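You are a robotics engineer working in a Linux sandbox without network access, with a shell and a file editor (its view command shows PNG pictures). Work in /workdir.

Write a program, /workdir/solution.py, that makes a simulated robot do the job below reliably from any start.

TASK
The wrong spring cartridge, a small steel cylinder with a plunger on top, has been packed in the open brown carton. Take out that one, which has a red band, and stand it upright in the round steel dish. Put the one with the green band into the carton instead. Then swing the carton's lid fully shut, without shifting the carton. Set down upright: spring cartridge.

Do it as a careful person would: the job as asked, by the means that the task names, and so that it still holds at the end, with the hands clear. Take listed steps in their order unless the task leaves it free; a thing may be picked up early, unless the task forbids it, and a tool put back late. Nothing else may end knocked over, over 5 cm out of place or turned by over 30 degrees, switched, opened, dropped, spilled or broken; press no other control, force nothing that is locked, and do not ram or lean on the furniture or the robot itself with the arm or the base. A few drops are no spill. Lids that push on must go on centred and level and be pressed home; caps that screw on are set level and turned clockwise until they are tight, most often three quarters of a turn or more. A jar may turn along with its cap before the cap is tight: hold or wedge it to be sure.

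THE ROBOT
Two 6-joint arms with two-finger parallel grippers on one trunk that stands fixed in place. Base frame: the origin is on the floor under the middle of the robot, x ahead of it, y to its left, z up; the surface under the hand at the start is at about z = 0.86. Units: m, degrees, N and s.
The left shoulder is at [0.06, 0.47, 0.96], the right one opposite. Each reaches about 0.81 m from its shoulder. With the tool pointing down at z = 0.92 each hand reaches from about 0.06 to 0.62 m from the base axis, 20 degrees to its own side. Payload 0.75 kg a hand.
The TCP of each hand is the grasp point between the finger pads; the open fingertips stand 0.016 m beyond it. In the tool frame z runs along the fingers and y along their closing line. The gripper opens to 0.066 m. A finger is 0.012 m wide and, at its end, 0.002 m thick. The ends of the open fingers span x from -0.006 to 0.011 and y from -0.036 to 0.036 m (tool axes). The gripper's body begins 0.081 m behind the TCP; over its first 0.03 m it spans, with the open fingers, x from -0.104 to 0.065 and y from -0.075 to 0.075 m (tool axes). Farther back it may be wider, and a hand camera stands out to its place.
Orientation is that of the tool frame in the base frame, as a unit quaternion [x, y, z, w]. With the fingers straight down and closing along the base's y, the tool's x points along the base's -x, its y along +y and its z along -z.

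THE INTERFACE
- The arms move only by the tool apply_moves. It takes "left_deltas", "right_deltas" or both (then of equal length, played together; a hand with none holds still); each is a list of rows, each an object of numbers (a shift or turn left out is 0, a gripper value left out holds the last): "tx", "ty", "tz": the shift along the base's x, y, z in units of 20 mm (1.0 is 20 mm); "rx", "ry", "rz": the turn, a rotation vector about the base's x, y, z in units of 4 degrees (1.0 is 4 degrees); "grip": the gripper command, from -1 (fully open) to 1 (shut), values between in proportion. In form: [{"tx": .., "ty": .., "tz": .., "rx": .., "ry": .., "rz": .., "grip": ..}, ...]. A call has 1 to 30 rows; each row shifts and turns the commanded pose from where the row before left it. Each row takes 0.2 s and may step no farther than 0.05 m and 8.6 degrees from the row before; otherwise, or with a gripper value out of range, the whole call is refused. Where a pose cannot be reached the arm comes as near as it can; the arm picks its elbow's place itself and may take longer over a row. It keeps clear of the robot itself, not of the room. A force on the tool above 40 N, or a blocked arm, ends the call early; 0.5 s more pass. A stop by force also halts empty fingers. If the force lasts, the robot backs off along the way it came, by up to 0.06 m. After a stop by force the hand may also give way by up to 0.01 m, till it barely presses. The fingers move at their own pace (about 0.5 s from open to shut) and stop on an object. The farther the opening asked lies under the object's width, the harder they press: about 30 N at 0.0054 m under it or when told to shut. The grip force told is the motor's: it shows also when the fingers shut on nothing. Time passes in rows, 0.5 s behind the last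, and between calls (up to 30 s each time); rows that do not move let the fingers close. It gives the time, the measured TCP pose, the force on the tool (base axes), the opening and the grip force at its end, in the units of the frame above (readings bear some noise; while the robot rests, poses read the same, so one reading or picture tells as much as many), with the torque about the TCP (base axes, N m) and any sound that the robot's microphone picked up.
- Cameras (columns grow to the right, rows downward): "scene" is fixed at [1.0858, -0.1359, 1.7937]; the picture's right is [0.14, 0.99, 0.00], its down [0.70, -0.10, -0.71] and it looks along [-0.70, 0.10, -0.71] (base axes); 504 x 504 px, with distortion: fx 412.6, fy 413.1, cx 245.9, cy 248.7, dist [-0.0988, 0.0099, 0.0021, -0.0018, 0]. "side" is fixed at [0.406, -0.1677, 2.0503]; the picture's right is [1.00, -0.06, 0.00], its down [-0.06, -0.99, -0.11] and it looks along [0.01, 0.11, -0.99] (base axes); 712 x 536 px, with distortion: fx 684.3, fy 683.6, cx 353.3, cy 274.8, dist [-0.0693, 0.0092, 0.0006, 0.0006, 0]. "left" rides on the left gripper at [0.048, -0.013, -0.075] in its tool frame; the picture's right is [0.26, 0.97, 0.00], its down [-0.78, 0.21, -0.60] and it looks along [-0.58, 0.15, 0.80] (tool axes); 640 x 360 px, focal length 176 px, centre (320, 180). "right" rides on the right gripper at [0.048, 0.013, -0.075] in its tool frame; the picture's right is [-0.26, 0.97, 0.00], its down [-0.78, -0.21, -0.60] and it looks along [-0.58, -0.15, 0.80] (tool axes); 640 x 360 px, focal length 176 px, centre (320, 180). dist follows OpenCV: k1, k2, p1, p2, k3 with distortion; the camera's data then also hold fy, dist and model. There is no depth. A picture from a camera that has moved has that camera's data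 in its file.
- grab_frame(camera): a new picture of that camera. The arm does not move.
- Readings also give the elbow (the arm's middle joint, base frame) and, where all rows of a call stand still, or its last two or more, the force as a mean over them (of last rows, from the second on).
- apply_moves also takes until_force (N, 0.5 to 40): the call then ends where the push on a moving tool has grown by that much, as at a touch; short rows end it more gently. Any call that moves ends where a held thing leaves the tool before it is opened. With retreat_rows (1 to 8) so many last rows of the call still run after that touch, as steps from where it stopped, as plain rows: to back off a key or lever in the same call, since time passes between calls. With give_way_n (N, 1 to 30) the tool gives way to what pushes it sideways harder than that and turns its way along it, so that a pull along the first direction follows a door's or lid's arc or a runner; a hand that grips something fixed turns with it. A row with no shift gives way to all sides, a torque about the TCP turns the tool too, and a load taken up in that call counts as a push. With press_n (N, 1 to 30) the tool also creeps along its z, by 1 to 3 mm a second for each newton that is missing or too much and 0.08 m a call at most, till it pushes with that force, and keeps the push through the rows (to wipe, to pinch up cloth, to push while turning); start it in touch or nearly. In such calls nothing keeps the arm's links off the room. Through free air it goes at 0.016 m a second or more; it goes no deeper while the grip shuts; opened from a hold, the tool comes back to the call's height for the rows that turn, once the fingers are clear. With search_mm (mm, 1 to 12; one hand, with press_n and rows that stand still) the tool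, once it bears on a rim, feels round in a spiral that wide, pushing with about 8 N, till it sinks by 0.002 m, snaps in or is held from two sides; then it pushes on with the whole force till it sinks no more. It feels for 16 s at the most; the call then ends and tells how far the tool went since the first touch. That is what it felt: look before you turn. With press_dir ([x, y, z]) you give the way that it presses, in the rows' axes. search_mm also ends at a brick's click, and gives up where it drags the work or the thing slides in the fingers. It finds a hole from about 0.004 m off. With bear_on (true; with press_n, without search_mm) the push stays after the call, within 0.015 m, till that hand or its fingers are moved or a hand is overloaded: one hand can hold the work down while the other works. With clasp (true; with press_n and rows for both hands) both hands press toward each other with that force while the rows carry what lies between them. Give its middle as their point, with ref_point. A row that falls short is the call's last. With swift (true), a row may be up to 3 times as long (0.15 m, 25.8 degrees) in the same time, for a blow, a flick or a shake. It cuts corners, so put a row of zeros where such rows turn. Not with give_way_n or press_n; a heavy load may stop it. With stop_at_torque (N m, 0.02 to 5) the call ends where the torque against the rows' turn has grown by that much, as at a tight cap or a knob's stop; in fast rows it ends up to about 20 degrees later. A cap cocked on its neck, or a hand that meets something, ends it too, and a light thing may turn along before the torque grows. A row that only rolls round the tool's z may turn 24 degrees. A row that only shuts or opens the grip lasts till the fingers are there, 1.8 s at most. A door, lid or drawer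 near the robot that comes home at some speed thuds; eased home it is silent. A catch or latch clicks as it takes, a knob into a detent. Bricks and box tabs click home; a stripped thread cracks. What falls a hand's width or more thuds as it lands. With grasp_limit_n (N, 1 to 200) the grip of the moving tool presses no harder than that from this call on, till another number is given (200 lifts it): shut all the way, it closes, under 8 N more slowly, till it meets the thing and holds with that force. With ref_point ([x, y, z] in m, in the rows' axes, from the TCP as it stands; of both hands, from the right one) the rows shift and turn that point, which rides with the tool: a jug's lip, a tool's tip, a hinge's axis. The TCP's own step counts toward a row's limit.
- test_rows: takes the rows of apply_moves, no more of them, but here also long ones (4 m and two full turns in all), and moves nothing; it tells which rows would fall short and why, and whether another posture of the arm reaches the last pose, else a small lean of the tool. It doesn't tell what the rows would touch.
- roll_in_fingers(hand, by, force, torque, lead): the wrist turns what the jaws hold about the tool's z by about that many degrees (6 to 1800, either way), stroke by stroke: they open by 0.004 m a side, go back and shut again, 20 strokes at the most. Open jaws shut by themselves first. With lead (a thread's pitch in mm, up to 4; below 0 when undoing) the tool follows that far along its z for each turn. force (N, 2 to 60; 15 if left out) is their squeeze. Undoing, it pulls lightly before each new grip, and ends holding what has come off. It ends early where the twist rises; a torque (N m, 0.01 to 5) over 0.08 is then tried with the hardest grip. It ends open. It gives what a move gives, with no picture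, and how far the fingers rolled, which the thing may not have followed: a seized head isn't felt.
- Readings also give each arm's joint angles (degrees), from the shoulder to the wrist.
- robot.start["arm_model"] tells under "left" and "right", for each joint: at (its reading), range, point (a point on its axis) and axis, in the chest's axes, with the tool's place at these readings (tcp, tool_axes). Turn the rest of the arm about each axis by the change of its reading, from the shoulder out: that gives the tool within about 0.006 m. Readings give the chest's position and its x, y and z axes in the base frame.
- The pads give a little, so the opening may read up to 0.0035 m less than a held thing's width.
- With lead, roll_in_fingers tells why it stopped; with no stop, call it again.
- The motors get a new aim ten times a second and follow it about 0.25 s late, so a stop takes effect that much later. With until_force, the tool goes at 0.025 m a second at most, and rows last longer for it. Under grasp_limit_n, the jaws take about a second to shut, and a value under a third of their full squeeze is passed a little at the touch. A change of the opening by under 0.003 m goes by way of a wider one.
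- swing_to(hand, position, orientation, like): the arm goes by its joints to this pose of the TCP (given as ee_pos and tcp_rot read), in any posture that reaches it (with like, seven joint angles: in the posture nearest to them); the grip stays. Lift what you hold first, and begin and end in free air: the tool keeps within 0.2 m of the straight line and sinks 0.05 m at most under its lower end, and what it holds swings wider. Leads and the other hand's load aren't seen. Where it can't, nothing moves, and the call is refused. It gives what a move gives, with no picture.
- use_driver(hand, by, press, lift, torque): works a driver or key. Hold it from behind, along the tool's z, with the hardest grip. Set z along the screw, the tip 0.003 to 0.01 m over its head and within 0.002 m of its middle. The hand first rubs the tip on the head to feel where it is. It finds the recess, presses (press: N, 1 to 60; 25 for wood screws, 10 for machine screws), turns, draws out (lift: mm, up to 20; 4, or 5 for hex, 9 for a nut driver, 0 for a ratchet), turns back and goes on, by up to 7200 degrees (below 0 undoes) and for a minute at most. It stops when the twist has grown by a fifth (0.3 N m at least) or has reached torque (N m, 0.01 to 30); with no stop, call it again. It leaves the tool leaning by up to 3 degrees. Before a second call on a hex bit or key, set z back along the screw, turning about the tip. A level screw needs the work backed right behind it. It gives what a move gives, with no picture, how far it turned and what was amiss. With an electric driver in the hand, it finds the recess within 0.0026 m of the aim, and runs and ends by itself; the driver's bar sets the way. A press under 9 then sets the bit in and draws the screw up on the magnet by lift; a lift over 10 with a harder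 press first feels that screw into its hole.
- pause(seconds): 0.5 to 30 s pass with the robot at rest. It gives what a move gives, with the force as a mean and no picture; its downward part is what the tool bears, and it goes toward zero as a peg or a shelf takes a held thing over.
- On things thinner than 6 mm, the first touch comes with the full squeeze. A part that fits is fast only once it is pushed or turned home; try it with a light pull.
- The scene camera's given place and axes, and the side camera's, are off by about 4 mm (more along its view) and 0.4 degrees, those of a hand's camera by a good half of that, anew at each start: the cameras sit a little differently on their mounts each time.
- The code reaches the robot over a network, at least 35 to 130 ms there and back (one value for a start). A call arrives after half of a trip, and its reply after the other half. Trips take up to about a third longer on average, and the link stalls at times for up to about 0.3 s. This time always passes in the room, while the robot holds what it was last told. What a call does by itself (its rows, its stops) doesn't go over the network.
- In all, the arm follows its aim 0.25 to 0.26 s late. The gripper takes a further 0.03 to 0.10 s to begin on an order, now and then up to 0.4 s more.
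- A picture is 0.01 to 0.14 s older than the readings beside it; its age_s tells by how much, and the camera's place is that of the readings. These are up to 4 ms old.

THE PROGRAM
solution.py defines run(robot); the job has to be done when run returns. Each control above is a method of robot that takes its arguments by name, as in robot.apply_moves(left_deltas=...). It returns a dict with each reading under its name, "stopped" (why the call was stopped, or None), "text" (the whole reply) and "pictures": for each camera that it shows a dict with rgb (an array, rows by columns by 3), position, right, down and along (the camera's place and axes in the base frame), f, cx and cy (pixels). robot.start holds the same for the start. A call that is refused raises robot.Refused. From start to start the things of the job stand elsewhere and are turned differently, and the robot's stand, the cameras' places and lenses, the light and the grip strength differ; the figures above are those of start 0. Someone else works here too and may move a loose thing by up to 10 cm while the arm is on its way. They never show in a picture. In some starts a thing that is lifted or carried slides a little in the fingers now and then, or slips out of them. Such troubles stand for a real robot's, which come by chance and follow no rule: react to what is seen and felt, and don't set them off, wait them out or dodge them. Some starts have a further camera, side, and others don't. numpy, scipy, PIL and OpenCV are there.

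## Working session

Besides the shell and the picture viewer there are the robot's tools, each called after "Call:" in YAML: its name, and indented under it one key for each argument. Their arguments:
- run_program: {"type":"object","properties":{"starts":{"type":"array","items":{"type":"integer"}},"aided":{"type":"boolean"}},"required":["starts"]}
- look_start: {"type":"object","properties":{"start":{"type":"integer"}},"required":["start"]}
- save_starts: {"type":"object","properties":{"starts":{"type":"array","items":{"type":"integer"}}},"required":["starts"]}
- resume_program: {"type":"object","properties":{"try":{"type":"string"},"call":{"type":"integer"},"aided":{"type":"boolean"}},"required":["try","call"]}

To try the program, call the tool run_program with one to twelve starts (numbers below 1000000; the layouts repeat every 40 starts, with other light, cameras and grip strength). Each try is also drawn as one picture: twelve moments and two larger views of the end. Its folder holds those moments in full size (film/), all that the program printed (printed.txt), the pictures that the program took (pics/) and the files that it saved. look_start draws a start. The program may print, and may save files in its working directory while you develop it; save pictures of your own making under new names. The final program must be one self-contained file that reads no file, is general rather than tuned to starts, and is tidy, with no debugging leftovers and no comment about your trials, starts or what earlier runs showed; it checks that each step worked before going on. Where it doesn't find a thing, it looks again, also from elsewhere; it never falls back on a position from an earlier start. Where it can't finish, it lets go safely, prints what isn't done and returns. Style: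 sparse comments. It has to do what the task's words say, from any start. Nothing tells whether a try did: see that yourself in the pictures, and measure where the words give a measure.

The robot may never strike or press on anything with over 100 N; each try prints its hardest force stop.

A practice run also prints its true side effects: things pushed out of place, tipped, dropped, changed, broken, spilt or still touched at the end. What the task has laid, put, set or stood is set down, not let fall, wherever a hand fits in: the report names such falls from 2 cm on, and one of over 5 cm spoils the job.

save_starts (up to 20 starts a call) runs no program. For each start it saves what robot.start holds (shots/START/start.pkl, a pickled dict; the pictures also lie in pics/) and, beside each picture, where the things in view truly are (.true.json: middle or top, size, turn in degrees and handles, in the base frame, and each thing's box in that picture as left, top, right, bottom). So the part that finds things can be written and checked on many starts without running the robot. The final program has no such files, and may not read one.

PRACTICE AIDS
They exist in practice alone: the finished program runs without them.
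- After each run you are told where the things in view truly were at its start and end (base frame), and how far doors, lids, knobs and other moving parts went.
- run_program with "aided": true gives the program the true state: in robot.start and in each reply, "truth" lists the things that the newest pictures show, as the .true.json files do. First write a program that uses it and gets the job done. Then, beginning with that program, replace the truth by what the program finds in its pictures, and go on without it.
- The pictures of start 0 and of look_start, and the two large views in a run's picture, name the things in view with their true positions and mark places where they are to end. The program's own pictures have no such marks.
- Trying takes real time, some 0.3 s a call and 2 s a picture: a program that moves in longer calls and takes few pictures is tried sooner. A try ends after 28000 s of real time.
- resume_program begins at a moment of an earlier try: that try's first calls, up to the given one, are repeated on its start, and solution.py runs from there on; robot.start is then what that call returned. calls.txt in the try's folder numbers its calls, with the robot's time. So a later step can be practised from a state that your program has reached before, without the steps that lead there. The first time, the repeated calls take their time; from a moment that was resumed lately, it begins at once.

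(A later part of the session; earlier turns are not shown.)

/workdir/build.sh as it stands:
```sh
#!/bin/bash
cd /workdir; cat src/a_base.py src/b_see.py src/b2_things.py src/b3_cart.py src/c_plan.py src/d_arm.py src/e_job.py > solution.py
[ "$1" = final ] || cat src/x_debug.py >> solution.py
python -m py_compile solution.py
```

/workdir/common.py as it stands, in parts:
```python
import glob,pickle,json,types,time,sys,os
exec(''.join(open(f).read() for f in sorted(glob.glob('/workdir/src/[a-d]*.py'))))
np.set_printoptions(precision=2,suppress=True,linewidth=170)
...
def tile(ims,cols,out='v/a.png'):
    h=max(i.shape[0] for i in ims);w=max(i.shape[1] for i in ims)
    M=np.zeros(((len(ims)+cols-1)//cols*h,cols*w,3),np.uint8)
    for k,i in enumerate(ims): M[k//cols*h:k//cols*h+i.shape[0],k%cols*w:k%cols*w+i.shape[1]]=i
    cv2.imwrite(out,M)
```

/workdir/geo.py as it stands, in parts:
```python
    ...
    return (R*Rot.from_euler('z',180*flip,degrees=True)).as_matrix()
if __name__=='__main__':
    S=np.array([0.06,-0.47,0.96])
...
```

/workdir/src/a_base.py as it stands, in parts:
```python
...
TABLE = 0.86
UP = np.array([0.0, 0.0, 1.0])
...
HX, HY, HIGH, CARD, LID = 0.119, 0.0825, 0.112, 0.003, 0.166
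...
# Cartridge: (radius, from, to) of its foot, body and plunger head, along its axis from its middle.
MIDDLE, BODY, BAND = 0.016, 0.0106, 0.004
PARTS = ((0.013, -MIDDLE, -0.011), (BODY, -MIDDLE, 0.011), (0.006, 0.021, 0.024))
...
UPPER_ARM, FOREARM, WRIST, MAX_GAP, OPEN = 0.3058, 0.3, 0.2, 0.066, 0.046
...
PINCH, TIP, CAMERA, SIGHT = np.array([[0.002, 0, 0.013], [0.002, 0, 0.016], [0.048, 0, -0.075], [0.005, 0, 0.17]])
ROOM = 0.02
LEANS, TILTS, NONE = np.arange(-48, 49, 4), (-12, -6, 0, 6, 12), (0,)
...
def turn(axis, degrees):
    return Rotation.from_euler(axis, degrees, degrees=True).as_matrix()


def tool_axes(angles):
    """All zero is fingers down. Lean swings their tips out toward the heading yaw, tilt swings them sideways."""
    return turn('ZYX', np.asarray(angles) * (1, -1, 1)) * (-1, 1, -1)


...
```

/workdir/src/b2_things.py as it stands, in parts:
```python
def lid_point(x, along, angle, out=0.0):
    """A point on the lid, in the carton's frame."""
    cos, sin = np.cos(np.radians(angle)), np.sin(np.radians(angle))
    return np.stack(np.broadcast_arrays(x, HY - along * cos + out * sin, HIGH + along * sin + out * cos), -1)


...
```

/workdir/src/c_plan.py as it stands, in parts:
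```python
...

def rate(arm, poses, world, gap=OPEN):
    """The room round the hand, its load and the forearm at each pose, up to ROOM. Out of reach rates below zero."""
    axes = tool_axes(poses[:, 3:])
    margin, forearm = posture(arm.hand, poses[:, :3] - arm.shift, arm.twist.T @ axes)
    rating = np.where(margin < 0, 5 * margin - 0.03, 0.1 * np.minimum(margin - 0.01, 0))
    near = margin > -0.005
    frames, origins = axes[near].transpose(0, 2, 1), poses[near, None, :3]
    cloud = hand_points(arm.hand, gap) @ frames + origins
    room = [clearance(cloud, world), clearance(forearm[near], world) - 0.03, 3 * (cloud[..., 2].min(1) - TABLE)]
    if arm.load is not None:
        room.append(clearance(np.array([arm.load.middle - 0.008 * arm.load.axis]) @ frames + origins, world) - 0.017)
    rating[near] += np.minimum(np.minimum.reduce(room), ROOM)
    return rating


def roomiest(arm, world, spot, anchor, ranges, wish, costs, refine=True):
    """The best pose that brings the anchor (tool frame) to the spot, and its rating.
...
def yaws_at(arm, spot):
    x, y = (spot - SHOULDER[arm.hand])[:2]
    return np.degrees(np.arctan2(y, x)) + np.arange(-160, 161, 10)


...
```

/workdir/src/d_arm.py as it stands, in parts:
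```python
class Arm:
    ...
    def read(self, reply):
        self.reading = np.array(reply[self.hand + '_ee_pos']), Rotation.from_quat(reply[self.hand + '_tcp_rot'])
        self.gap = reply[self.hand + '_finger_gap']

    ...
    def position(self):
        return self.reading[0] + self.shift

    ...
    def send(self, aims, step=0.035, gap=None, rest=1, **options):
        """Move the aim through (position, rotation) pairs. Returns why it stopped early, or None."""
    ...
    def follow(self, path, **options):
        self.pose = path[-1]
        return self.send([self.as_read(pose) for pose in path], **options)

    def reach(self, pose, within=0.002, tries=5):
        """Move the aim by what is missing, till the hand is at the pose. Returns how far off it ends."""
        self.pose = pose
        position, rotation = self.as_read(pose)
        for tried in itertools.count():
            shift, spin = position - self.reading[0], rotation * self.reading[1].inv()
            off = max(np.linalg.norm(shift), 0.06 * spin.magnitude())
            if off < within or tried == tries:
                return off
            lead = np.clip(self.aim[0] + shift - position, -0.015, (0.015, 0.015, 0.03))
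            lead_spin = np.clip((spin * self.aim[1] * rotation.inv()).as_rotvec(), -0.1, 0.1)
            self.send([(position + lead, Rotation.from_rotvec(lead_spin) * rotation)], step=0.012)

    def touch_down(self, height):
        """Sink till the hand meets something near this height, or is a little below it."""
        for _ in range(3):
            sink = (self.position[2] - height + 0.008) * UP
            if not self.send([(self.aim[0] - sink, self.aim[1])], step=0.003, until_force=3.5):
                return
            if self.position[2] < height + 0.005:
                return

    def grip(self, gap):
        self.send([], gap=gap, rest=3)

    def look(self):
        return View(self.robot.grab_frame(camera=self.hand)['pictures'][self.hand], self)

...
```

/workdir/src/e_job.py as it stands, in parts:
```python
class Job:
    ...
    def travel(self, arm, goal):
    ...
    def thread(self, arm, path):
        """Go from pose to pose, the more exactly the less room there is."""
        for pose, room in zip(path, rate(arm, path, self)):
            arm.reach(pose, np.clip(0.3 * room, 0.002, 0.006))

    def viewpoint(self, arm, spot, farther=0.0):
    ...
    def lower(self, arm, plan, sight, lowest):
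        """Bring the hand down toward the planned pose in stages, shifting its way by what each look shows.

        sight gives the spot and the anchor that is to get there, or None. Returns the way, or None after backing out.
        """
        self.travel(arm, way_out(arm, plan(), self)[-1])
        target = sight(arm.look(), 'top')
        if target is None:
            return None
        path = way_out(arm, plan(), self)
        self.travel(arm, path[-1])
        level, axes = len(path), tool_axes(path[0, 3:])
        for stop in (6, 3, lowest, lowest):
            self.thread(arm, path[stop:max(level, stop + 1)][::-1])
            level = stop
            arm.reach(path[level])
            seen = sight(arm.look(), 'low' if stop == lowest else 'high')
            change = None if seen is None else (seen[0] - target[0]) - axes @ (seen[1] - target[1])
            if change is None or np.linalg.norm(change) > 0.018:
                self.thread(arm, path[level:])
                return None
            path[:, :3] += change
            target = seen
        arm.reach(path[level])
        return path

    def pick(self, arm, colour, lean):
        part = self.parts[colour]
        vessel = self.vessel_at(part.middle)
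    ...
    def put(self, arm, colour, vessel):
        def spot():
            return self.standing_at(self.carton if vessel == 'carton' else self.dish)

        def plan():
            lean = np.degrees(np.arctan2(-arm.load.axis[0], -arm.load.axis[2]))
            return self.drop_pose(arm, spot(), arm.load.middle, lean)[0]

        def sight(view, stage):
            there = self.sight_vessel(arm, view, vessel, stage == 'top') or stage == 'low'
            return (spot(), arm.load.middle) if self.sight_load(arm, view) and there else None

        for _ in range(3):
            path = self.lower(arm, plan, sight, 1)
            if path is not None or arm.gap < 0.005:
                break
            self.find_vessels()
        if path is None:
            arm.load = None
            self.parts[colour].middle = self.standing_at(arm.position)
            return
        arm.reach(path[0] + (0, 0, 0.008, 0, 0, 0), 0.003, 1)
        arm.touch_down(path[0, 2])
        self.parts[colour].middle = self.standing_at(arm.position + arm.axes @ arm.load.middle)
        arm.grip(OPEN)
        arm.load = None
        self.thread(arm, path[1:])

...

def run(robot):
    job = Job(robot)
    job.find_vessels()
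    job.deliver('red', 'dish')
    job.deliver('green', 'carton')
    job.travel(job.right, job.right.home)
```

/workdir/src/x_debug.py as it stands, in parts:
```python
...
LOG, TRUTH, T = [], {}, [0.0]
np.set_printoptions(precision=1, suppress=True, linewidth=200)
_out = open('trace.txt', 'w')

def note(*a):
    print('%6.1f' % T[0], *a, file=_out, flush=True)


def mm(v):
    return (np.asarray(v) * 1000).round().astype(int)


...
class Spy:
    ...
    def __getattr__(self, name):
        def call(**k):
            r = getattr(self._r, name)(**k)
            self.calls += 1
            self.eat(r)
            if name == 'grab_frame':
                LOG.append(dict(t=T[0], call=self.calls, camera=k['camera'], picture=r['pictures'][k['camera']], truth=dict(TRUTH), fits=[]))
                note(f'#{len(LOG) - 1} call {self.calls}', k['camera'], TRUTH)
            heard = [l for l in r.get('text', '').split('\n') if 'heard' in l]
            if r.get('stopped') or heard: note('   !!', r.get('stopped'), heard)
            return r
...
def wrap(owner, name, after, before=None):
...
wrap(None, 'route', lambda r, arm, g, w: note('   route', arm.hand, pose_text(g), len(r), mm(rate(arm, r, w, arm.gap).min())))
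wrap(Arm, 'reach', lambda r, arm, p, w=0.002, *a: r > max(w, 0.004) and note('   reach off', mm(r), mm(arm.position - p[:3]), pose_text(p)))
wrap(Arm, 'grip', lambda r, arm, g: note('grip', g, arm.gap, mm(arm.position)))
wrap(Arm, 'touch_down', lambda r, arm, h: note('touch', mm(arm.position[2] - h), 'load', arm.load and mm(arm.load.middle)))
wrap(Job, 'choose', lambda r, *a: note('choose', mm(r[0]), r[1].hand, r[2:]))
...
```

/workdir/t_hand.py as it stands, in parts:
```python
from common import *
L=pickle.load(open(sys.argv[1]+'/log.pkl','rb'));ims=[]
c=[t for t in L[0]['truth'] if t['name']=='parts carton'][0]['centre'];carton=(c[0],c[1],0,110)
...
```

```bash
cd /workdir; git add -A >/dev/null; git commit -qm a; cut -c1-170 runs/010_start2/trace.txt | sed -e "s/'carton': \[450, -50, 0.0\]//; s/'lid': 110.[0-9]//; s/'dish': \[430, -332\]//"
```

```text
   0.0 BEGIN find_vessels []
   0.0 #0 call 1 scene {'parts': [([450, -49, 876], 0), ([419, -188, 873], 0)], , , }
   0.0 #1 call 2 side {'parts': [([450, -49, 876], 0), ([419, -188, 873], 0)], , , }
   0.0 carton [447 -40] [  0.2 109. ] 0.76
   0.0 dish [ 428 -324] 0.85
   0.0 END find_vessels 
   0.0 BEGIN deliver ['red', 'dish']
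   0.0 BEGIN locate ['red']
   0.0    route right [ 439  -80 1044][-102  -12    0] 16 20
   7.6 #2 call 5 right {'parts': [([450, -49, 876], 0), ([419, -188, 873], 0)], , , }
   7.6    at [ 440  -77 1044] want [ 439  -80 1044][-102  -12    0] dz 0 E [0. 0. 0.] gap 0.066
   7.6    hand [-1  2  3] [1.1 2.9 3.9] 0.77
   7.6    spots [([451, -42], 0.52), ([418, -180], 0.05), ([511, -48], 0.01)]
   7.6    cart [450 -43 890] moved [ 3 -3 11] axis [ 0.  1. 57.] fit 0.62 red 0.0
   7.6    cart [450 -43 891] moved [-1 -1 12] axis [ 0.  1. 57.] fit 0.62 red 0.0
   7.6 END locate 
   7.6 choose 17 right (np.int64(-4),)
   7.6 BEGIN pick ['red']
  10.6 grip 0.046 0.0459 [ 440  -77 1048]
  10.6    way [450 -45 892][-90  -2   0] [ 450  -96 1027][-90  -2   4] [20 20 20 20 20 20 20 20 20 20]
  10.6    route right [ 450  -96 1027][-90  -2   4] 4 20
  12.3 #3 call 8 right {'parts': [([450, -49, 876], 0), ([419, -188, 873], 0)], , , }
  12.3    at [ 447  -98 1022] want [ 450  -96 1027][-90  -2   4] dz 3 E [1.1 2.9 3.9] gap 0.0459
  12.3    hand [ 5  0 -3] [ 0.1  2.5 -0.9] 0.87
  12.3    cart [445 -42 879] moved [-5  1  0] axis [ 2. -1. 57.] fit 0.65 red -0.0
  12.3    way [445 -44 892][-90  -2   0] [ 445  -80 1027][-90  -5   2] [19 20 20 20 20 20 20 20 20 20]
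  12.3    route right [ 445  -80 1027][-90  -5   2] 2 20
  20.7 #4 call 16 right {'parts': [([450, -49, 876], 0), ([419, -188, 873], 0)], , , }
  20.7    at [445 -62 981] want [445 -62 982][-90  -2   2] dz -1 E [1.2 5.4 2.9] gap 0.0459
  20.7    hand [-1  0  1] [-0.6 -0.3  0.6] 0.77
  20.7    cart [446 -43 884] moved [ 1 -1  5] axis [ 3.  2. 57.] fit 0.59 red -0.0
  26.8 #5 call 22 right {'parts': [([450, -49, 876], 0), ([419, -188, 873], 0)], , , }
  26.8    at [445 -49 937] want [446 -49 937][-90  -2   0] dz 0 E [0.6 5.2 3.5] gap 0.0459
  26.8    hand [ 1 -2  0] [ 1.4  0.2 -0. ] 0.77
  26.8    cart [446 -41 882] moved [1 3 3] axis [ 1. -1. 57.] fit 0.6 red 0.11
  31.1 #6 call 26 right {'parts': [([450, -49, 876], 0), ([419, -188, 873], 0)], , , }
  31.1    at [446 -44 893] want [446 -44 892][-90  -2   0] dz 0 E [2.1 5.3 3.6] gap 0.0459
  31.1    hand [-2  1 -1] [-0.5 -0.5 -0.6] 0.87
  31.1    cart [447 -42 881] moved [1 0 2] axis [ 1.  1. 57.] fit 0.67 red 0.33
  32.8 #7 call 28 right {'parts': [([450, -49, 876], 0), ([419, -188, 873], 0)], , , }
  32.8    at [447 -45 891] want [447 -45 892][-90  -2   0] dz -1 E [1.6 4.9 3. ] gap 0.0459
  32.8    hand [-1  0  0] [-0.2 -0.5 -0.2] 0.91
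  32.8    cart [447 -42 881] moved [0 1 2] axis [ 1.  2. 57.] fit 0.67 red 0.32
  35.0 grip 0 0.0211 [447 -45 891]
  42.6    !! stopped in row 2 (right hand): the held thing left the tool; the commanded pose is now the measured one []
  49.3 END pick True
  49.3 BEGIN put ['red', 'dish']
  49.3    way [ 428 -325  902][-89  -1   0] [ 428 -325 1022][-89  -1   0] [20 20 20 20 20 20 20 20 20]
  49.3    route right [ 428 -325 1022][-89  -1   0] 10 17
  52.1 #8 call 44 right {'parts': [([432, -54, 876], 0), ([419, -188, 873], 0)], , , }
  52.1    at [ 429 -322 1018] want [ 428 -325 1022][-89  -1   0] dz -1 E [1.4 4.4 2.7] gap 0.0
  52.1    hand [ 3 11  1] [-0.3  0.8  0. ] 0.8
  52.1 END put 
  52.1 BEGIN locate ['red']
  52.1    route right [ 430 -351 1058][-88  -8   0] 3 20
  55.1 #9 call 47 right {'parts': [([432, -54, 876], 0), ([419, -188, 873], 0)], , , }
  55.1    at [ 430 -350 1058] want [ 430 -351 1058][-88  -8   0] dz 1 E [1.1 5.2 2.7] gap 0.0
  55.1    hand [3 7 1] [-0.9 -0.8 -0. ] 0.83
  55.1    spots [([355, -375], 0.06), ([310, -252], 0.03), ([355, -309], 0.03)]
  55.1    cart [ 402 -308  891] moved [-27  14   1] axis [ 0. -2. 57.] fit 0.04 red -0.0
  55.1 #10 call 48 scene {'parts': [([432, -54, 876], 0), ([419, -188, 873], 0)], , , }
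  55.1 #11 call 49 side {'parts': [([432, -54, 876], 0), ([419, -188, 873], 0)], , , }
  55.1    spots [([434, -44], 0.41), ([418, -176], 0.21), ([458, -24], 0.14)]
  55.1    route right [ 428  -72 1044][-101   -8    0] 11 20
  59.2 #12 call 51 right {'parts': [([432, -54, 876], 0), ([419, -188, 873], 0)], , , }
  59.2    at [ 430  -71 1046] want [ 428  -72 1044][-101   -8    0] dz 2 E [0.2 4.4 2.7] gap 0.0
  59.2    hand [-2  2  0] [ 0.3 -0.8  1.2] 0.79
  59.2    spots [([432, -46], 0.47), ([510, -43], 0.02), ([453, -70], 0.02)]
  59.2    cart [431 -48 889] moved [-3 -4 10] axis [ 2.  0. 57.] fit 0.61 red 0.0
  59.2    cart [431 -48 888] moved [-1 -2  9] axis [ 2.  1. 57.] fit 0.61 red 0.0
  59.2 END locate 
  59.2 choose 20 right (np.int64(0),)
  59.2 BEGIN pick ['red']
  62.1 grip 0.046 0.0462 [ 430  -70 1045]
  62.1    way [430 -50 892][-100    0    0] [ 426  -74 1027][-100   -3    0] [20 20 20 20 20 20 20 20 20 20]
  62.1    route right [ 426  -74 1027][-100   -3    0] 2 20
  63.3 #13 call 54 right {'parts': [([432, -54, 876], 0), ([419, -188, 873], 0)], , , }
  63.3    at [ 428  -73 1030] want [ 426  -74 1027][-100   -3    0] dz 1 E [0.4 3.6 3.9] gap 0.0462
  63.3    hand [-1  0  0] [0.2 0.  0. ] 0.78
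  63.3    cart [431 -47 885] moved [1 1 6] axis [ 1.  1. 57.] fit 0.59 red -0.0
  63.3    way [431 -49 892][-100    0    0] [ 426  -76 1027][-100   -3    0] [20 20 20 20 20 20 20 20 20 20]
  63.3    route right [ 426  -76 1027][-100   -3    0] 2 20
  72.6 #14 call 63 right {'parts': [([432, -54, 876], 0), ([419, -188, 873], 0)], , , }
  72.6    at [428 -63 981] want [428 -64 982][-100    0    0] dz 1 E [0.6 3.6 3.9] gap 0.0462
  72.6    hand [ 0  0 -1] [-0.1  0.4 -0.2] 0.78
  72.6    cart [430 -48 882] moved [-1  0  3] axis [-1. -0. 57.] fit 0.6 red 0.04
  77.0 #15 call 67 right {'parts': [([432, -54, 876], 0), ([419, -188, 873], 0)], , , }
  77.0    at [430 -49 938] want [430 -50 937][-100    0    0] dz 1 E [0.6 4.  3.7] gap 0.0462
  77.0    hand [ 1 -3 -1] [ 0.8  0.1 -0.5] 0.74
  77.0    cart [429 -47 878] moved [-1  1 -1] axis [-0. -1. 57.] fit 0.63 red 0.16
  82.1 #16 call 72 right {'parts': [([432, -54, 876], 0), ([419, -188, 873], 0)], , , }
  82.1    at [428 -48 891] want [429 -49 892][-100    0    0] dz 0 E [1.4 4.1 3.2] gap 0.0462
  82.1    hand [-2  0 -1] [-0.2 -0.5 -0.7] 0.89
  82.1    cart [429 -46 881] moved [0 0 2] axis [ 0.  1. 57.] fit 0.65 red 0.38
  82.1 #17 call 73 right {'parts': [([432, -54, 876], 0), ([419, -188, 873], 0)], , , }
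  82.1    at [428 -48 890] want [428 -49 892][-100    0    0] dz -1 E [1.2 3.6 2.5] gap 0.0462
  82.1    hand [0 0 0] [-0.2 -0.  -0.1] 0.88
  82.1    cart [429 -47 880] moved [0 1 1] axis [ 1.  1. 57.] fit 0.65 red 0.39
  85.2 grip 0 0.0218 [429 -48 890]
  89.5    !! stopped in row 3 (right hand): the held thing left the tool; the commanded pose is now the measured one []
  99.4 END pick True
  99.4 BEGIN put ['red', 'dish']
  99.4    way [ 423 -343  901][-99   0   0] [ 423 -343 1036][-99   0   0] [20 20 20 20 20 20 20 20 20 20]
  99.4    route right [ 423 -343 1036][-99   0   0] 10 20
 102.4 #18 call 88 right {'parts': [([434, -52, 876], 0), ([419, -188, 873], 0)], , , }
 102.4    at [ 426 -340 1037] want [ 423 -343 1036][-99   0   0] dz -1 E [1.  3.5 2.4] gap 0.0
 102.4    hand [-4 -5  0] [-0.   0.8 -0. ] 0.8
 102.4 END put 
 102.4 BEGIN locate ['red']
 102.4    route right [ 421 -368 1058][-100   -8    0] 3 20
 104.5 #19 call 90 right {'parts': [([434, -52, 876], 0), ([419, -188, 873], 0)], , , }
 104.5    at [ 425 -368 1060] want [ 421 -368 1058][-100   -8    0] dz -1 E [1.  4.4 2.4] gap 0.0
 104.5    hand [3 2 3] [ 0.2 -0.5  0. ] 0.79
 104.5    spots [([352, -366], 0.05), ([361, -297], 0.04), ([388, -273], 0.04)]
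 104.5    cart [ 447 -341  890] moved [20 -1  0] axis [-1. -0. 57.] fit 0.03 red -0.0
 104.5 #20 call 91 scene {'parts': [([434, -52, 876], 0), ([419, -188, 873], 0)], , , }
 104.5 #21 call 92 side {'parts': [([434, -52, 876], 0), ([419, -188, 873], 0)], , , }
 104.5    spots [([438, -44], 0.4), ([418, -176], 0.21), ([458, -20], 0.14)]
 104.5    route right [ 432  -72 1044][-102   -8    0] 11 20
 110.7 #22 call 96 right {'parts': [([434, -52, 876], 0), ([419, -188, 873], 0)], , , }
 110.7    at [ 432  -72 1045] want [ 432  -72 1044][-102   -8    0] dz 3 E [1.2 3.9 2.4] gap 0.0
 110.7    hand [ 1  1 -1] [-0.4 -0.3  1.5] 0.79
 110.7    spots [([433, -46], 0.48), ([511, -46], 0.02), ([457, -70], 0.01)]
 110.7    cart [433 -45 889] moved [-5 -1 10] axis [ 2.  1. 57.] fit 0.61 red 0.0
 110.7    cart [433 -45 888] moved [0 1 9] axis [ 2.  1. 57.] fit 0.61 red -0.0
 110.7 END locate 
 110.7 choose 20 right (np.int64(0),)
 110.7 BEGIN pick ['red']
 114.1 grip 0.046 0.0466 [ 432  -71 1042]
 114.1    way [432 -48 892][-100    0    0] [ 427  -77 1027][-100   -3    0] [20 20 20 20 20 20 20 20 20 20]
 114.1    route right [ 427  -77 1027][-100   -3    0] 2 20
 116.4 #23 call 100 right {'parts': [([434, -52, 876], 0), ([419, -188, 873], 0)], , , }
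 116.4    at [ 426  -78 1026] want [ 427  -77 1027][-100   -3    0] dz 1 E [0.7 3.6 3.9] gap 0.0466
 116.4    hand [ 6 -4 -4] [ 1.4  1.4 -0.1] 0.72
 116.4    cart [431 -42 887] moved [-1  3  8] axis [ 2. -1. 57.] fit 0.62 red 0.0
 116.4    way [430 -44 892][-99   0   0] [ 426  -71 1027][-99  -6   0] [20 20 20 20 20 20 20 20 20 20]
 116.4    route right [ 426  -71 1027][-99  -6   0] 2 20
 128.9    reach off 9 [ 0 -1 -9] [427 -65 982][-99   0   0]
 128.9 #24 call 112 right {'parts': [([434, -52, 876], 0), ([419, -188, 873], 0)], , , }
 128.9    at [427 -66 973] want [427 -65 982][-99   0   0] dz -2 E [2.1 4.9 3.8] gap 0.0466
 128.9    hand [-6  5  3] [-1.3 -0.6 -0.3] 0.77
 128.9    cart [432 -45 885] moved [ 2 -2  6] axis [ 1. -0. 57.] fit 0.61 red 0.03
 134.9 #25 call 118 right {'parts': [([434, -52, 876], 0), ([419, -188, 873], 0)], , , }
 134.9    at [431 -51 939] want [431 -51 937][-99   0   0] dz 1 E [0.8 4.3 3.4] gap 0.0466
 134.9    hand [ 1 -2 -1] [ 0.7  0.2 -0.4] 0.74
 134.9    cart [431 -45 879] moved [0 1 0] axis [-0. -1. 57.] fit 0.58 red 0.14
 139.2 #26 call 122 right {'parts': [([434, -52, 876], 0), ([419, -188, 873], 0)], , , }
 139.2    at [430 -47 892] want [431 -47 892][-99   0   0] dz 0 E [1.5 4.5 3.1] gap 0.0466
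 139.2    hand [-1  0 -1] [-0.1 -0.4 -0.5] 0.87
 139.2    cart [431 -45 880] moved [0 0 1] axis [ 0.  1. 57.] fit 0.63 red 0.37
 139.2 #27 call 123 right {'parts': [([434, -52, 876], 0), ([419, -188, 873], 0)], , , }
 139.2    at [430 -47 891] want [431 -48 892][-99   0   0] dz -1 E [1.4 4.  2.6] gap 0.0466
 139.2    hand [0 0 0] [-0.  -0.1  0.1] 0.87
 139.2    cart [431 -45 880] moved [0 0 1] axis [ 0.  1. 57.] fit 0.64 red 0.36
 142.3 grip 0 0.0218 [430 -47 889]
 154.5 END pick True
 154.5 BEGIN put ['red', 'dish']
 154.5    way [ 423 -341  900][-99   0   0] [ 423 -341 1035][-99   0   0] [20 20 20 20 20 20 20 20 20 20]
 154.5    route right [ 423 -341 1035][-99   0   0] 10 20
 157.3 #28 call 137 right {'parts': [([425, -337, 1023], 3), ([419, -188, 873], 0)], , , }
 157.3    at [ 426 -340 1034] want [ 423 -341 1035][-99   0   0] dz -1 E [1.4 3.9 2.7] gap 0.0218
 157.3    hand [-2 -2  0] [-0.6  1.   0. ] 0.73
 157.3    cart [ 423 -339 1023] moved [-2  0 -2] axis [ 4. -2. 57.] fit 0.6 red 0.58
 157.3    way [ 427 -339  901][-100    2    0] [ 427 -339 1036][-100    2    0] [20 20 20 20 20 20 20 20 20 20]
 157.3    route right [ 427 -339 1036][-100    2    0] 2 20
 163.4 #29 call 143 right {'parts': [([426, -337, 978], 2), ([419, -188, 873], 0)], , , }
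 163.4    at [ 427 -339  990] want [ 427 -339  991][-100    2    0] dz -1 E [0.8 5.  2.6] gap 0.0218
 163.4    hand [ 0 -3  1] [-0.3  0.8 -0. ] 0.75
 163.4    cart [ 425 -338  979] moved [ 0  0 -1] axis [ 1. -2. 57.] fit 0.57 red 0.51
 167.4 #30 call 147 right {'parts': [([427, -335, 934], 3), ([419, -188, 873], 0)], , , }
 167.4    at [ 427 -336  947] want [ 427 -337  947][-100    2    0] dz 0 E [0.4 5.7 2.6] gap 0.0218
 167.4    hand [-1 -2  0] [-0.5  0.3  0. ] 0.84
 167.4    cart [ 426 -335  936] moved [0 0 1] axis [ 1.  0. 57.] fit 0.57 red 0.58
 170.2 #31 call 150 right {'parts': [([428, -333, 904], 3), ([419, -188, 873], 0)], , , }
 170.2    at [ 428 -334  917] want [ 428 -335  917][-100    2    0] dz 0 E [-0.1  6.1  2.6] gap 0.0218
 170.2    hand [-2 -2  0] [ 0.2 -1.2  0. ] 0.86
 170.2    cart [ 426 -333  905] moved [0 0 0] axis [-0. -0. 57.] fit 0.52 red 0.45
 172.6 #32 call 153 right {'parts': [([430, -333, 904], 2), ([419, -188, 873], 0)], , , }
 172.6    at [ 430 -334  916] want [ 430 -332  916][-100    2    0] dz 0 E [0.1 4.9 2.6] gap 0.0218
 172.6    hand [-1  0  0] [ 0.9 -1.1 -0. ] 0.87
 172.6    cart [ 428 -332  904] moved [0 0 0] axis [-0. -1. 57.] fit 0.51 red 0.43
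 175.0    reach off 4 [2 2 3] [ 431 -332  910][-100    2    0]
 177.0    !! stopped in row 7 (right hand): the force on the tool changed by as much as was asked; the commanded pose now lies on the row's line, as far along as the tool
 177.0 touch -2 load [ 1 -2 12]
 178.4 grip 0.046 0.0466 [ 432 -331  900]
 189.6 END put 
 189.6 BEGIN locate ['red']
 189.6    route right [ 425 -358 1058][-99  -8   0] 3 20
 192.3 #33 call 170 right {'parts': [([431, -331, 887], 0), ([419, -188, 873], 0)], , , }
 192.3    at [ 424 -358 1059] want [ 425 -358 1058][-99  -8   0] dz 0 E [1.  3.8 2.6] gap 0.0466
 192.3    hand [ 2 10  2] [-0.5 -0.7 -0. ] 0.79
 192.3    spots [([317, -251], 0.03), ([356, -368], 0.02), ([386, -278], 0.02)]
 192.3    cart [ 429 -339  895] moved [-1 -9  5] axis [ 3.  2. 57.] fit 0.4 red -0.0
 192.3 END locate 
 192.3 END deliver 
 192.3 BEGIN deliver ['green', 'carton']
 192.3 BEGIN locate ['green']
 192.3 #34 call 171 scene {'parts': [([431, -331, 887], 0), ([419, -188, 873], 0)], , , }
 192.3 #35 call 172 side {'parts': [([431, -331, 887], 0), ([419, -188, 873], 0)], , , }
 192.3    spots [([418, -176], 0.21), ([518, -412], 0.1), ([394, -196], 0.05)]
 192.3    route right [ 413 -204 1044][-101   -8    0] 7 20
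 195.7 #36 call 174 right {'parts': [([431, -331, 887], 0), ([419, -188, 873], 0)], , , }
 195.7    at [ 414 -204 1045] want [ 413 -204 1044][-101   -8    0] dz 1 E [0.5 3.  2.6] gap 0.0466
 195.7    spots [([419, -187], 0.23), ([350, -91], 0.02), ([350, -178], 0.01)]
 195.7    cart [ 421 -187  884] moved [  3 -11   8] axis [ 1.  2. 57.] fit 0.54 red -0.0
 195.7    cart [ 421 -187  884] moved [2 0 8] axis [ 1.  1. 57.] fit 0.54 red 0.0
 195.7 END locate 
 195.7 choose 17 right (np.int64(0),)
 195.7 BEGIN pick ['green']
 197.8 grip 0.046 0.0466 [ 415 -204 1045]
 197.8    way [ 421 -186  889][75  0  0] [ 421 -186 1024][75  0  0] [20 20 20 20 20 20 20 20 20 20]
 197.8    route right [ 421 -186 1024][75  0  0] 27 20
 204.1 #37 call 177 right {'parts': [([431, -331, 887], 0), ([419, -188, 873], 0)], , , }
 204.1    at [ 424 -186 1024] want [ 421 -186 1024][75  0  0] dz 1 E [0.5 3.  2.6] gap 0.0466
 204.1    cart [ 425 -187  881] moved [4 1 5] axis [-0. -1. 57.] fit 0.46 red -0.01
 204.1    way [ 426 -184  889][81  0  0] [ 426 -184 1024][81  0  0] [20 20 20 20 20 20 20 20 20 20]
 204.1    route right [ 426 -184 1024][81  0  0] 2 20
 214.5 #38 call 188 right {'parts': [([431, -331, 887], 0), ([419, -188, 873], 0)], , , }
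 214.5    at [ 426 -184  977] want [ 426 -184  979][81  0  0] dz 1 E [0.5 3.  2.6] gap 0.0466
 214.5    cart [ 424 -186  882] moved [-1  0  6] axis [ 0. -1. 57.] fit 0.51 red -0.03
 218.2 #39 call 192 right {'parts': [([431, -331, 887], 0), ([419, -188, 873], 0)], , , }
 218.2    at [ 425 -183  934] want [ 425 -182  934][81  0  0] dz 1 E [0.5 3.  2.6] gap 0.0466
 218.2    cart [ 423 -183  877] moved [-1  1  1] axis [-0.  2. 57.] fit 0.57 red -0.13
 221.9 #40 call 196 right {'parts': [([431, -331, 887], 0), ([419, -188, 873], 0)], , , }
 221.9    at [ 424 -181  890] want [ 424 -181  889][81  0  0] dz 1 E [0.5 3.  2.6] gap 0.0466
 221.9    cart [ 422 -181  879] moved [-1  1  3] axis [-1. -2. 57.] fit 0.56 red -0.25
 225.9 #41 call 201 right {'parts': [([431, -331, 887], 0), ([419, -188, 873], 0)], , , }
 225.9    at [ 422 -178  890] want [ 423 -178  889][81  0  0] dz 1 E [0.5 3.  2.6] gap 0.0466
 225.9    cart [ 422 -182  880] moved [-1 -2  4] axis [-2. -1. 57.] fit 0.56 red -0.2
 227.5 grip 0 0.0214 [ 423 -178  890]
 239.8 END pick True
 239.8 BEGIN put ['green', 'carton']
 239.8    way [448 -45 893][-100    0    0] [ 440  -89 1028][-100   -3    0] [20 20 20 20 20 20 20 20 20 20]
 239.8    route right [ 440  -89 1028][-100   -3    0] 31 20
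 247.5 #42 call 216 right {'parts': [([431, -331, 887], 0), ([446, -92, 1010], 4)], , , }
 247.5    at [ 445  -90 1026] want [ 440  -89 1028][-100   -3    0] dz 1 E [0.5 3.  2.6] gap 0.0214
 247.5    hand [ 2  0 -1] [0.8 1.3 1.3] 0.75
 247.5    cart [ 443  -87 1011] moved [-2  0 -1] axis [ 3. -6. 57.] fit 0.58 red -0.55
 247.5    way [447 -48 894][-100    2    0] [ 440  -90 1029][-100   -4    0] [20 20 20 20 20 20 20 20 20 20]
 247.5    route right [ 440  -90 1029][-100   -4    0] 2 20
 257.2 #43 call 225 right {'parts': [([431, -331, 887], 0), ([441, -87, 967], 2)], , , }
 257.2    at [440 -83 983] want [441 -84 984][-100    2    0] dz 0 E [1.3 4.4 3.9] gap 0.0214
 257.2    hand [-2  3  0] [-0.9  0.  -0.3] 0.76
 257.2    cart [438 -82 969] moved [ 0 -1  0] axis [ 2.  1. 57.] fit 0.59 red -0.46
 262.4 #44 call 230 right {'parts': [([431, -331, 887], 0), ([450, -71, 921], 1)], , , }
 262.4    at [448 -67 938] want [446 -68 939][-100    2    0] dz 1 E [0.4 4.4 3.6] gap 0.0214
 262.4    hand [ 3 -2 -1] [ 0.1  0.8 -0.5] 0.78
 262.4    cart [446 -66 923] moved [0 0 1] axis [ 3.  1. 57.] fit 0.6 red -0.37
 270.3 #45 call 238 right {'parts': [([431, -331, 887], 0), ([447, -59, 888], 1)], , , }
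 270.3    at [445 -55 904] want [445 -54 908][-100    2    0] dz 0 E [0.6 5.2 3.2] gap 0.0214
 270.3    hand [-2 -1 -1] [ 0.7 -0.8 -0.4] 0.82
 270.3    cart [444 -54 889] moved [ 0 -1 -1] axis [ 1.  1. 57.] fit 0.56 red -0.37
 276.1 #46 call 244 right {'parts': [([431, -331, 887], 0), ([449, -58, 893], 2)], , , }
 276.1    at [447 -53 908] want [447 -52 909][-100    2    0] dz -1 E [1.3 4.4 2.8] gap 0.0214
 276.1    hand [1 0 0] [-0.   0.3  0.2] 0.81
 276.1    cart [446 -52 893] moved [0 0 0] axis [ 2.  0. 57.] fit 0.57 red -0.36
 279.2    !! stopped in row 4 (right hand): the force on the tool changed by as much as was asked; the commanded pose now lies on the row's line, as far along as the tool
 280.2    !! stopped in row 2 (right hand): the force on the tool changed by as much as was asked; the commanded pose now lies on the row's line, as far along as the tool
 281.2    !! stopped in row 2 (right hand): the force on the tool changed by as much as was asked; the commanded pose now lies on the row's line, as far along as the tool
 281.2 touch 8 load [ 1 -2 15]
 282.5 grip 0.046 0.0462 [448 -46 903]
 293.8 END put 
 293.8 BEGIN locate ['green']
 293.8    route right [ 438  -85 1044][-102  -12    0] 3 20
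 296.4 #47 call 262 right {'parts': [([431, -331, 887], 0), ([449, -52, 876], 0)], , , }
 296.4    at [ 438  -84 1044] want [ 438  -85 1044][-102  -12    0] dz 0 E [1.2 4.7 2.9] gap 0.0462
 296.4    hand [-2  2  2] [-0.5 -1.4  0.7] 0.78
 296.4    spots [([450, -47], 0.51), ([510, -47], 0.02), ([420, -32], 0.0)]
 296.4    cart [448 -47 890] moved [ 2 -2 11] axis [ 0. -0. 57.] fit 0.63 red -0.0
 296.4    cart [448 -47 890] moved [-2  0 11] axis [ 0.  0. 57.] fit 0.63 red -0.0
 296.4 END locate 
 296.4 END deliver 
 296.4    route right [ 301 -470 1158][0 0 0] 16 20
 302.4 DONE 264 {'parts': [([431, -331, 887], 0), ([449, -52, 876], 0)], , , }bash: git: command not found
bash: git: command not found
```

```bash
cd /workdir; python - <<'EOF'
def sub(p,*pairs):
    s=open(p).read()
    for a,b in pairs:
        assert a in s,(p,a)
        s=s.replace(a,b)
    open(p,'w').write(s)
sub('src/a_base.py',("0.016, 0.0106, 0.004","0.016, 0.011, 0.004"))
s=open('src/d_arm.py').read();a=s.index('    def touch_down');b=s.index('    def grip')
s=s[:a]+'''    def touch_down(self, height, doubt=0.004, stalls=2):
        """Sink in short steps till the hand stalls within doubt of this height, or is that far below it."""
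        stalled = 0
        for _ in range(16):
            above = self.position[2] - height
            if above < -doubt or stalled == stalls:
                return
            step = np.clip(above - doubt, 0.0025, 0.008)
            self.send([(self.aim[0] - step * UP, self.aim[1])], step=0.004)
            stalled = stalled + 1 if above < doubt and height + above - self.position[2] < 0.001 else 0

'''+s[b:]
s=s.replace("def reach(self, pose, within=0.002, tries=5):","def reach(self, pose, within=0.003, tries=4):")
open('src/d_arm.py','w').write(s)
sub('src/c_plan.py',("def rate(arm, poses, world, gap=OPEN):","def rate(arm, poses, world, gap=OPEN, enough=ROOM):"),
 ("np.minimum(np.minimum.reduce(room), ROOM)","np.minimum(np.minimum.reduce(room), enough)"),("up to ROOM. Out","up to enough. Out"))
sub('src/e_job.py',('''        for pose, room in zip(path, rate(arm, path, self)):
            arm.reach(pose, np.clip(0.3 * room, 0.002, 0.006))
''','''        rooms = rate(arm, path, self, enough=2 * ROOM)
        for i, (pose, room) in enumerate(zip(path, rooms)):
            if i == len(path) - 1 or rooms[max(i - 1, 0):i + 2].min() < 1.5 * ROOM:
                arm.reach(pose, np.clip(0.35 * room, 0.003, 0.008))
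'''),
('''            level = stop
            arm.reach(path[level])
''','''            level = stop
'''),
('''            target = seen
        arm.reach(path[level])
''','''            target = seen
            if stop == lowest and (lowest or np.linalg.norm(arm.position - path[0, :3]) < 0.003):
                break
            if stop == lowest:
                arm.reach(path[0])
'''),
("        arm.reach(path[0] + (0, 0, 0.008, 0, 0, 0), 0.003, 1)\n","        arm.reach(path[0] + (0, 0, 0.01, 0, 0, 0), 0.006, 1)\n"),
('''

def run(robot):''','''
    # The lid

    def on_lid(self, x, along, angle, out=CARD):
        return lid_point(x, along, angle, out) @ turn('z', self.carton[2]).T + (*self.carton[:2], TABLE)

    def swing_lid(self):
        """Push the lid over from behind with the left fingertips, till it is nearly shut."""
        arm, lid = self.left, self.carton[3]
        arm.grip(0)
        angles = np.linspace(lid + 15, 14, 24)
        tips = self.on_lid(-0.06, np.interp(angles, (14, 70), (0.1, 0.135)), angles)
        turns = np.c_[np.full(24, self.carton[2] - 63), np.clip(angles - 65, 46, 80), np.zeros(24)]
        path = np.c_[tips - tool_axes(turns) @ TIP, turns]
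        self.travel(arm, path[0] + (0, 0.02, 0.06, 0, 0, 0))
        self.thread(arm, path[:1])
        arm.follow(path, step=0.008)
        self.carton[3] = 4
        arm.follow([path[-1] + (0, 0.03, 0.08, 0, 0, 0)])

    def press_lid(self):
        arm = self.right
        arm.grip(0)
        edge = self.on_lid(-0.02, LID - 0.015, 0)
        ranges = (yaws_at(arm, edge), LEANS, NONE, NONE, NONE)
        pose = roomiest(arm, self, edge + 0.04 * UP, TIP, ranges, (arm.pose[3], 0, 0, 0, 0), (1e-5, 2e-4, 0, 0, 0))[0]
        self.photos()
        self.travel(arm, pose)
        arm.look()
        arm.touch_down(pose[2] - 0.04, 0.003, 3)
        arm.look()
        arm.reach(pose, 0.01)
        self.carton[3] = 0
        self.photos()

    def photos(self):
        arm = self.right
        edge = self.on_lid(0, LID, 0)
        for far, lean, z in ((0.07, 20, 0.0), (0.1, 35, 0.03)):
            self.travel(arm, np.r_[edge + (-0.03, -far, z), 80, lean, 0])
            arm.look()


def run(robot):'''),
("    job.travel(job.right, job.right.home)\n","    job.swing_lid()\n    job.press_lid()\n    job.travel(job.right, job.right.home)\n"))
sub('src/x_debug.py',("            heard = [","""            else:
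                h = 'left' if 'left_deltas' in k else 'right'
                print(self.calls, T[0], h, len(k.get(h + '_deltas', [])), mm(r[h + '_ee_pos']), r[h + '_finger_gap'], r[h + '_gripper_force'], r[h + '_wrist_force'], r[h + '_joint angles'], r.get('stopped'), TRUTH, file=_calls)
            heard = ["""),("_out = open('trace.txt', 'w')","_out, _calls = open('trace.txt', 'w'), open('moves.txt', 'w', buffering=1)"),
 ("lambda r, arm, h: note('touch'","lambda r, arm, h, *a: note('touch'"),("wrap(Arm, 'reach', lambda r, arm, p, w=0.002, *a: r > max(w, 0.004)","wrap(Arm, 'reach', lambda r, arm, p, w=0.003, *a: r > max(w, 0.005)"))
EOF
cat > br.py <<'EOF'
import sys,re,glob
# brief trace: python br.py RUN [from to]
d=glob.glob(f'/workdir/runs/{int(sys.argv[1]):03d}_*')[0];L=open(d+'/trace.txt').read().split('\n')
if len(sys.argv)>2:
    a,b=map(float,sys.argv[2:4])
    for l in L:
        try: t=float(l[:6])
        except: t=a
        if a<=t<=b: print(re.sub(r"'(parts|carton|dish|lid)': ",'',l)[:150])
else:
    o=[]
    for l in L:
        t=l[:6].strip().split('.')[0];x=l[7:].strip()
        if x.startswith('BEGIN'): o.append(f"{t}:{x[6:].split()[0]}")
        elif x.startswith('END pick False'): o.append('FAILED')
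        elif x.startswith('!!'): o.append(f"{t}:!!"+('SLIP' if 'left the tool' in x else x[3:70]))
        elif x.startswith('touch'): o.append(x)
        elif x.startswith('choose'): o.append(re.sub(r'np.int64|[(),]','',x))
        elif x.startswith('reach off') and int(x.split()[2])>7: o.append(f"{t}:off{x.split()[2]}")
        elif x.startswith('grip 0 ') and float(x.split()[2])>0.001: o.append('gap'+x.split()[2])
        elif x.startswith('DONE'): o.append(t+' '+re.sub(r"'(parts|carton|dish|lid)': ",'',x))
        elif 'Error' in l or 'Failed' in l or 'Refused' in l: o.append(l)
    print(d[14:],' '.join(o))
EOF
cat > vw.py <<'EOF'
from common import *
# python vw.py RUN cols scale idx...
def load(run):
    L=pickle.load(open(glob.glob(f'/workdir/runs/{int(run):03d}_*')[0]+'/log.pkl','rb'))
    for l in L: l['picture']['rgb']=cv2.imdecode(l['picture']['rgb'],1)
    return L
if __name__=='__main__':
    L=load(sys.argv[1]);ims=[];k=float(sys.argv[3])
    for i in map(int,sys.argv[4:]):
        l=L[i];im=cv2.resize(((l['picture']['rgb'][...,::-1]/255)**0.75*255).astype(np.uint8),None,fx=k,fy=k,interpolation=cv2.INTER_CUBIC)
        for P in l['fits']:
            for p in P.reshape(-1,2)[::2]:
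                if abs(p).max()<5000: cv2.circle(im,tuple(((p+0.5)*k-0.5).round().astype(int).tolist()),1,(0,255,255),-1)
        cv2.putText(im,f"{i%len(L)} t{l['t']:.0f}",(5,18),0,0.6,(0,0,255),2);ims.append(im)
    tile(ims,int(sys.argv[2]))
EOF
sed -i "s#sorted(glob.glob('/workdir/src/\[a-d\]\*.py'))#sorted(glob.glob('/workdir/src/[a-e]*.py'))#" common.py; ./build.sh
```

```text
(no output)
```

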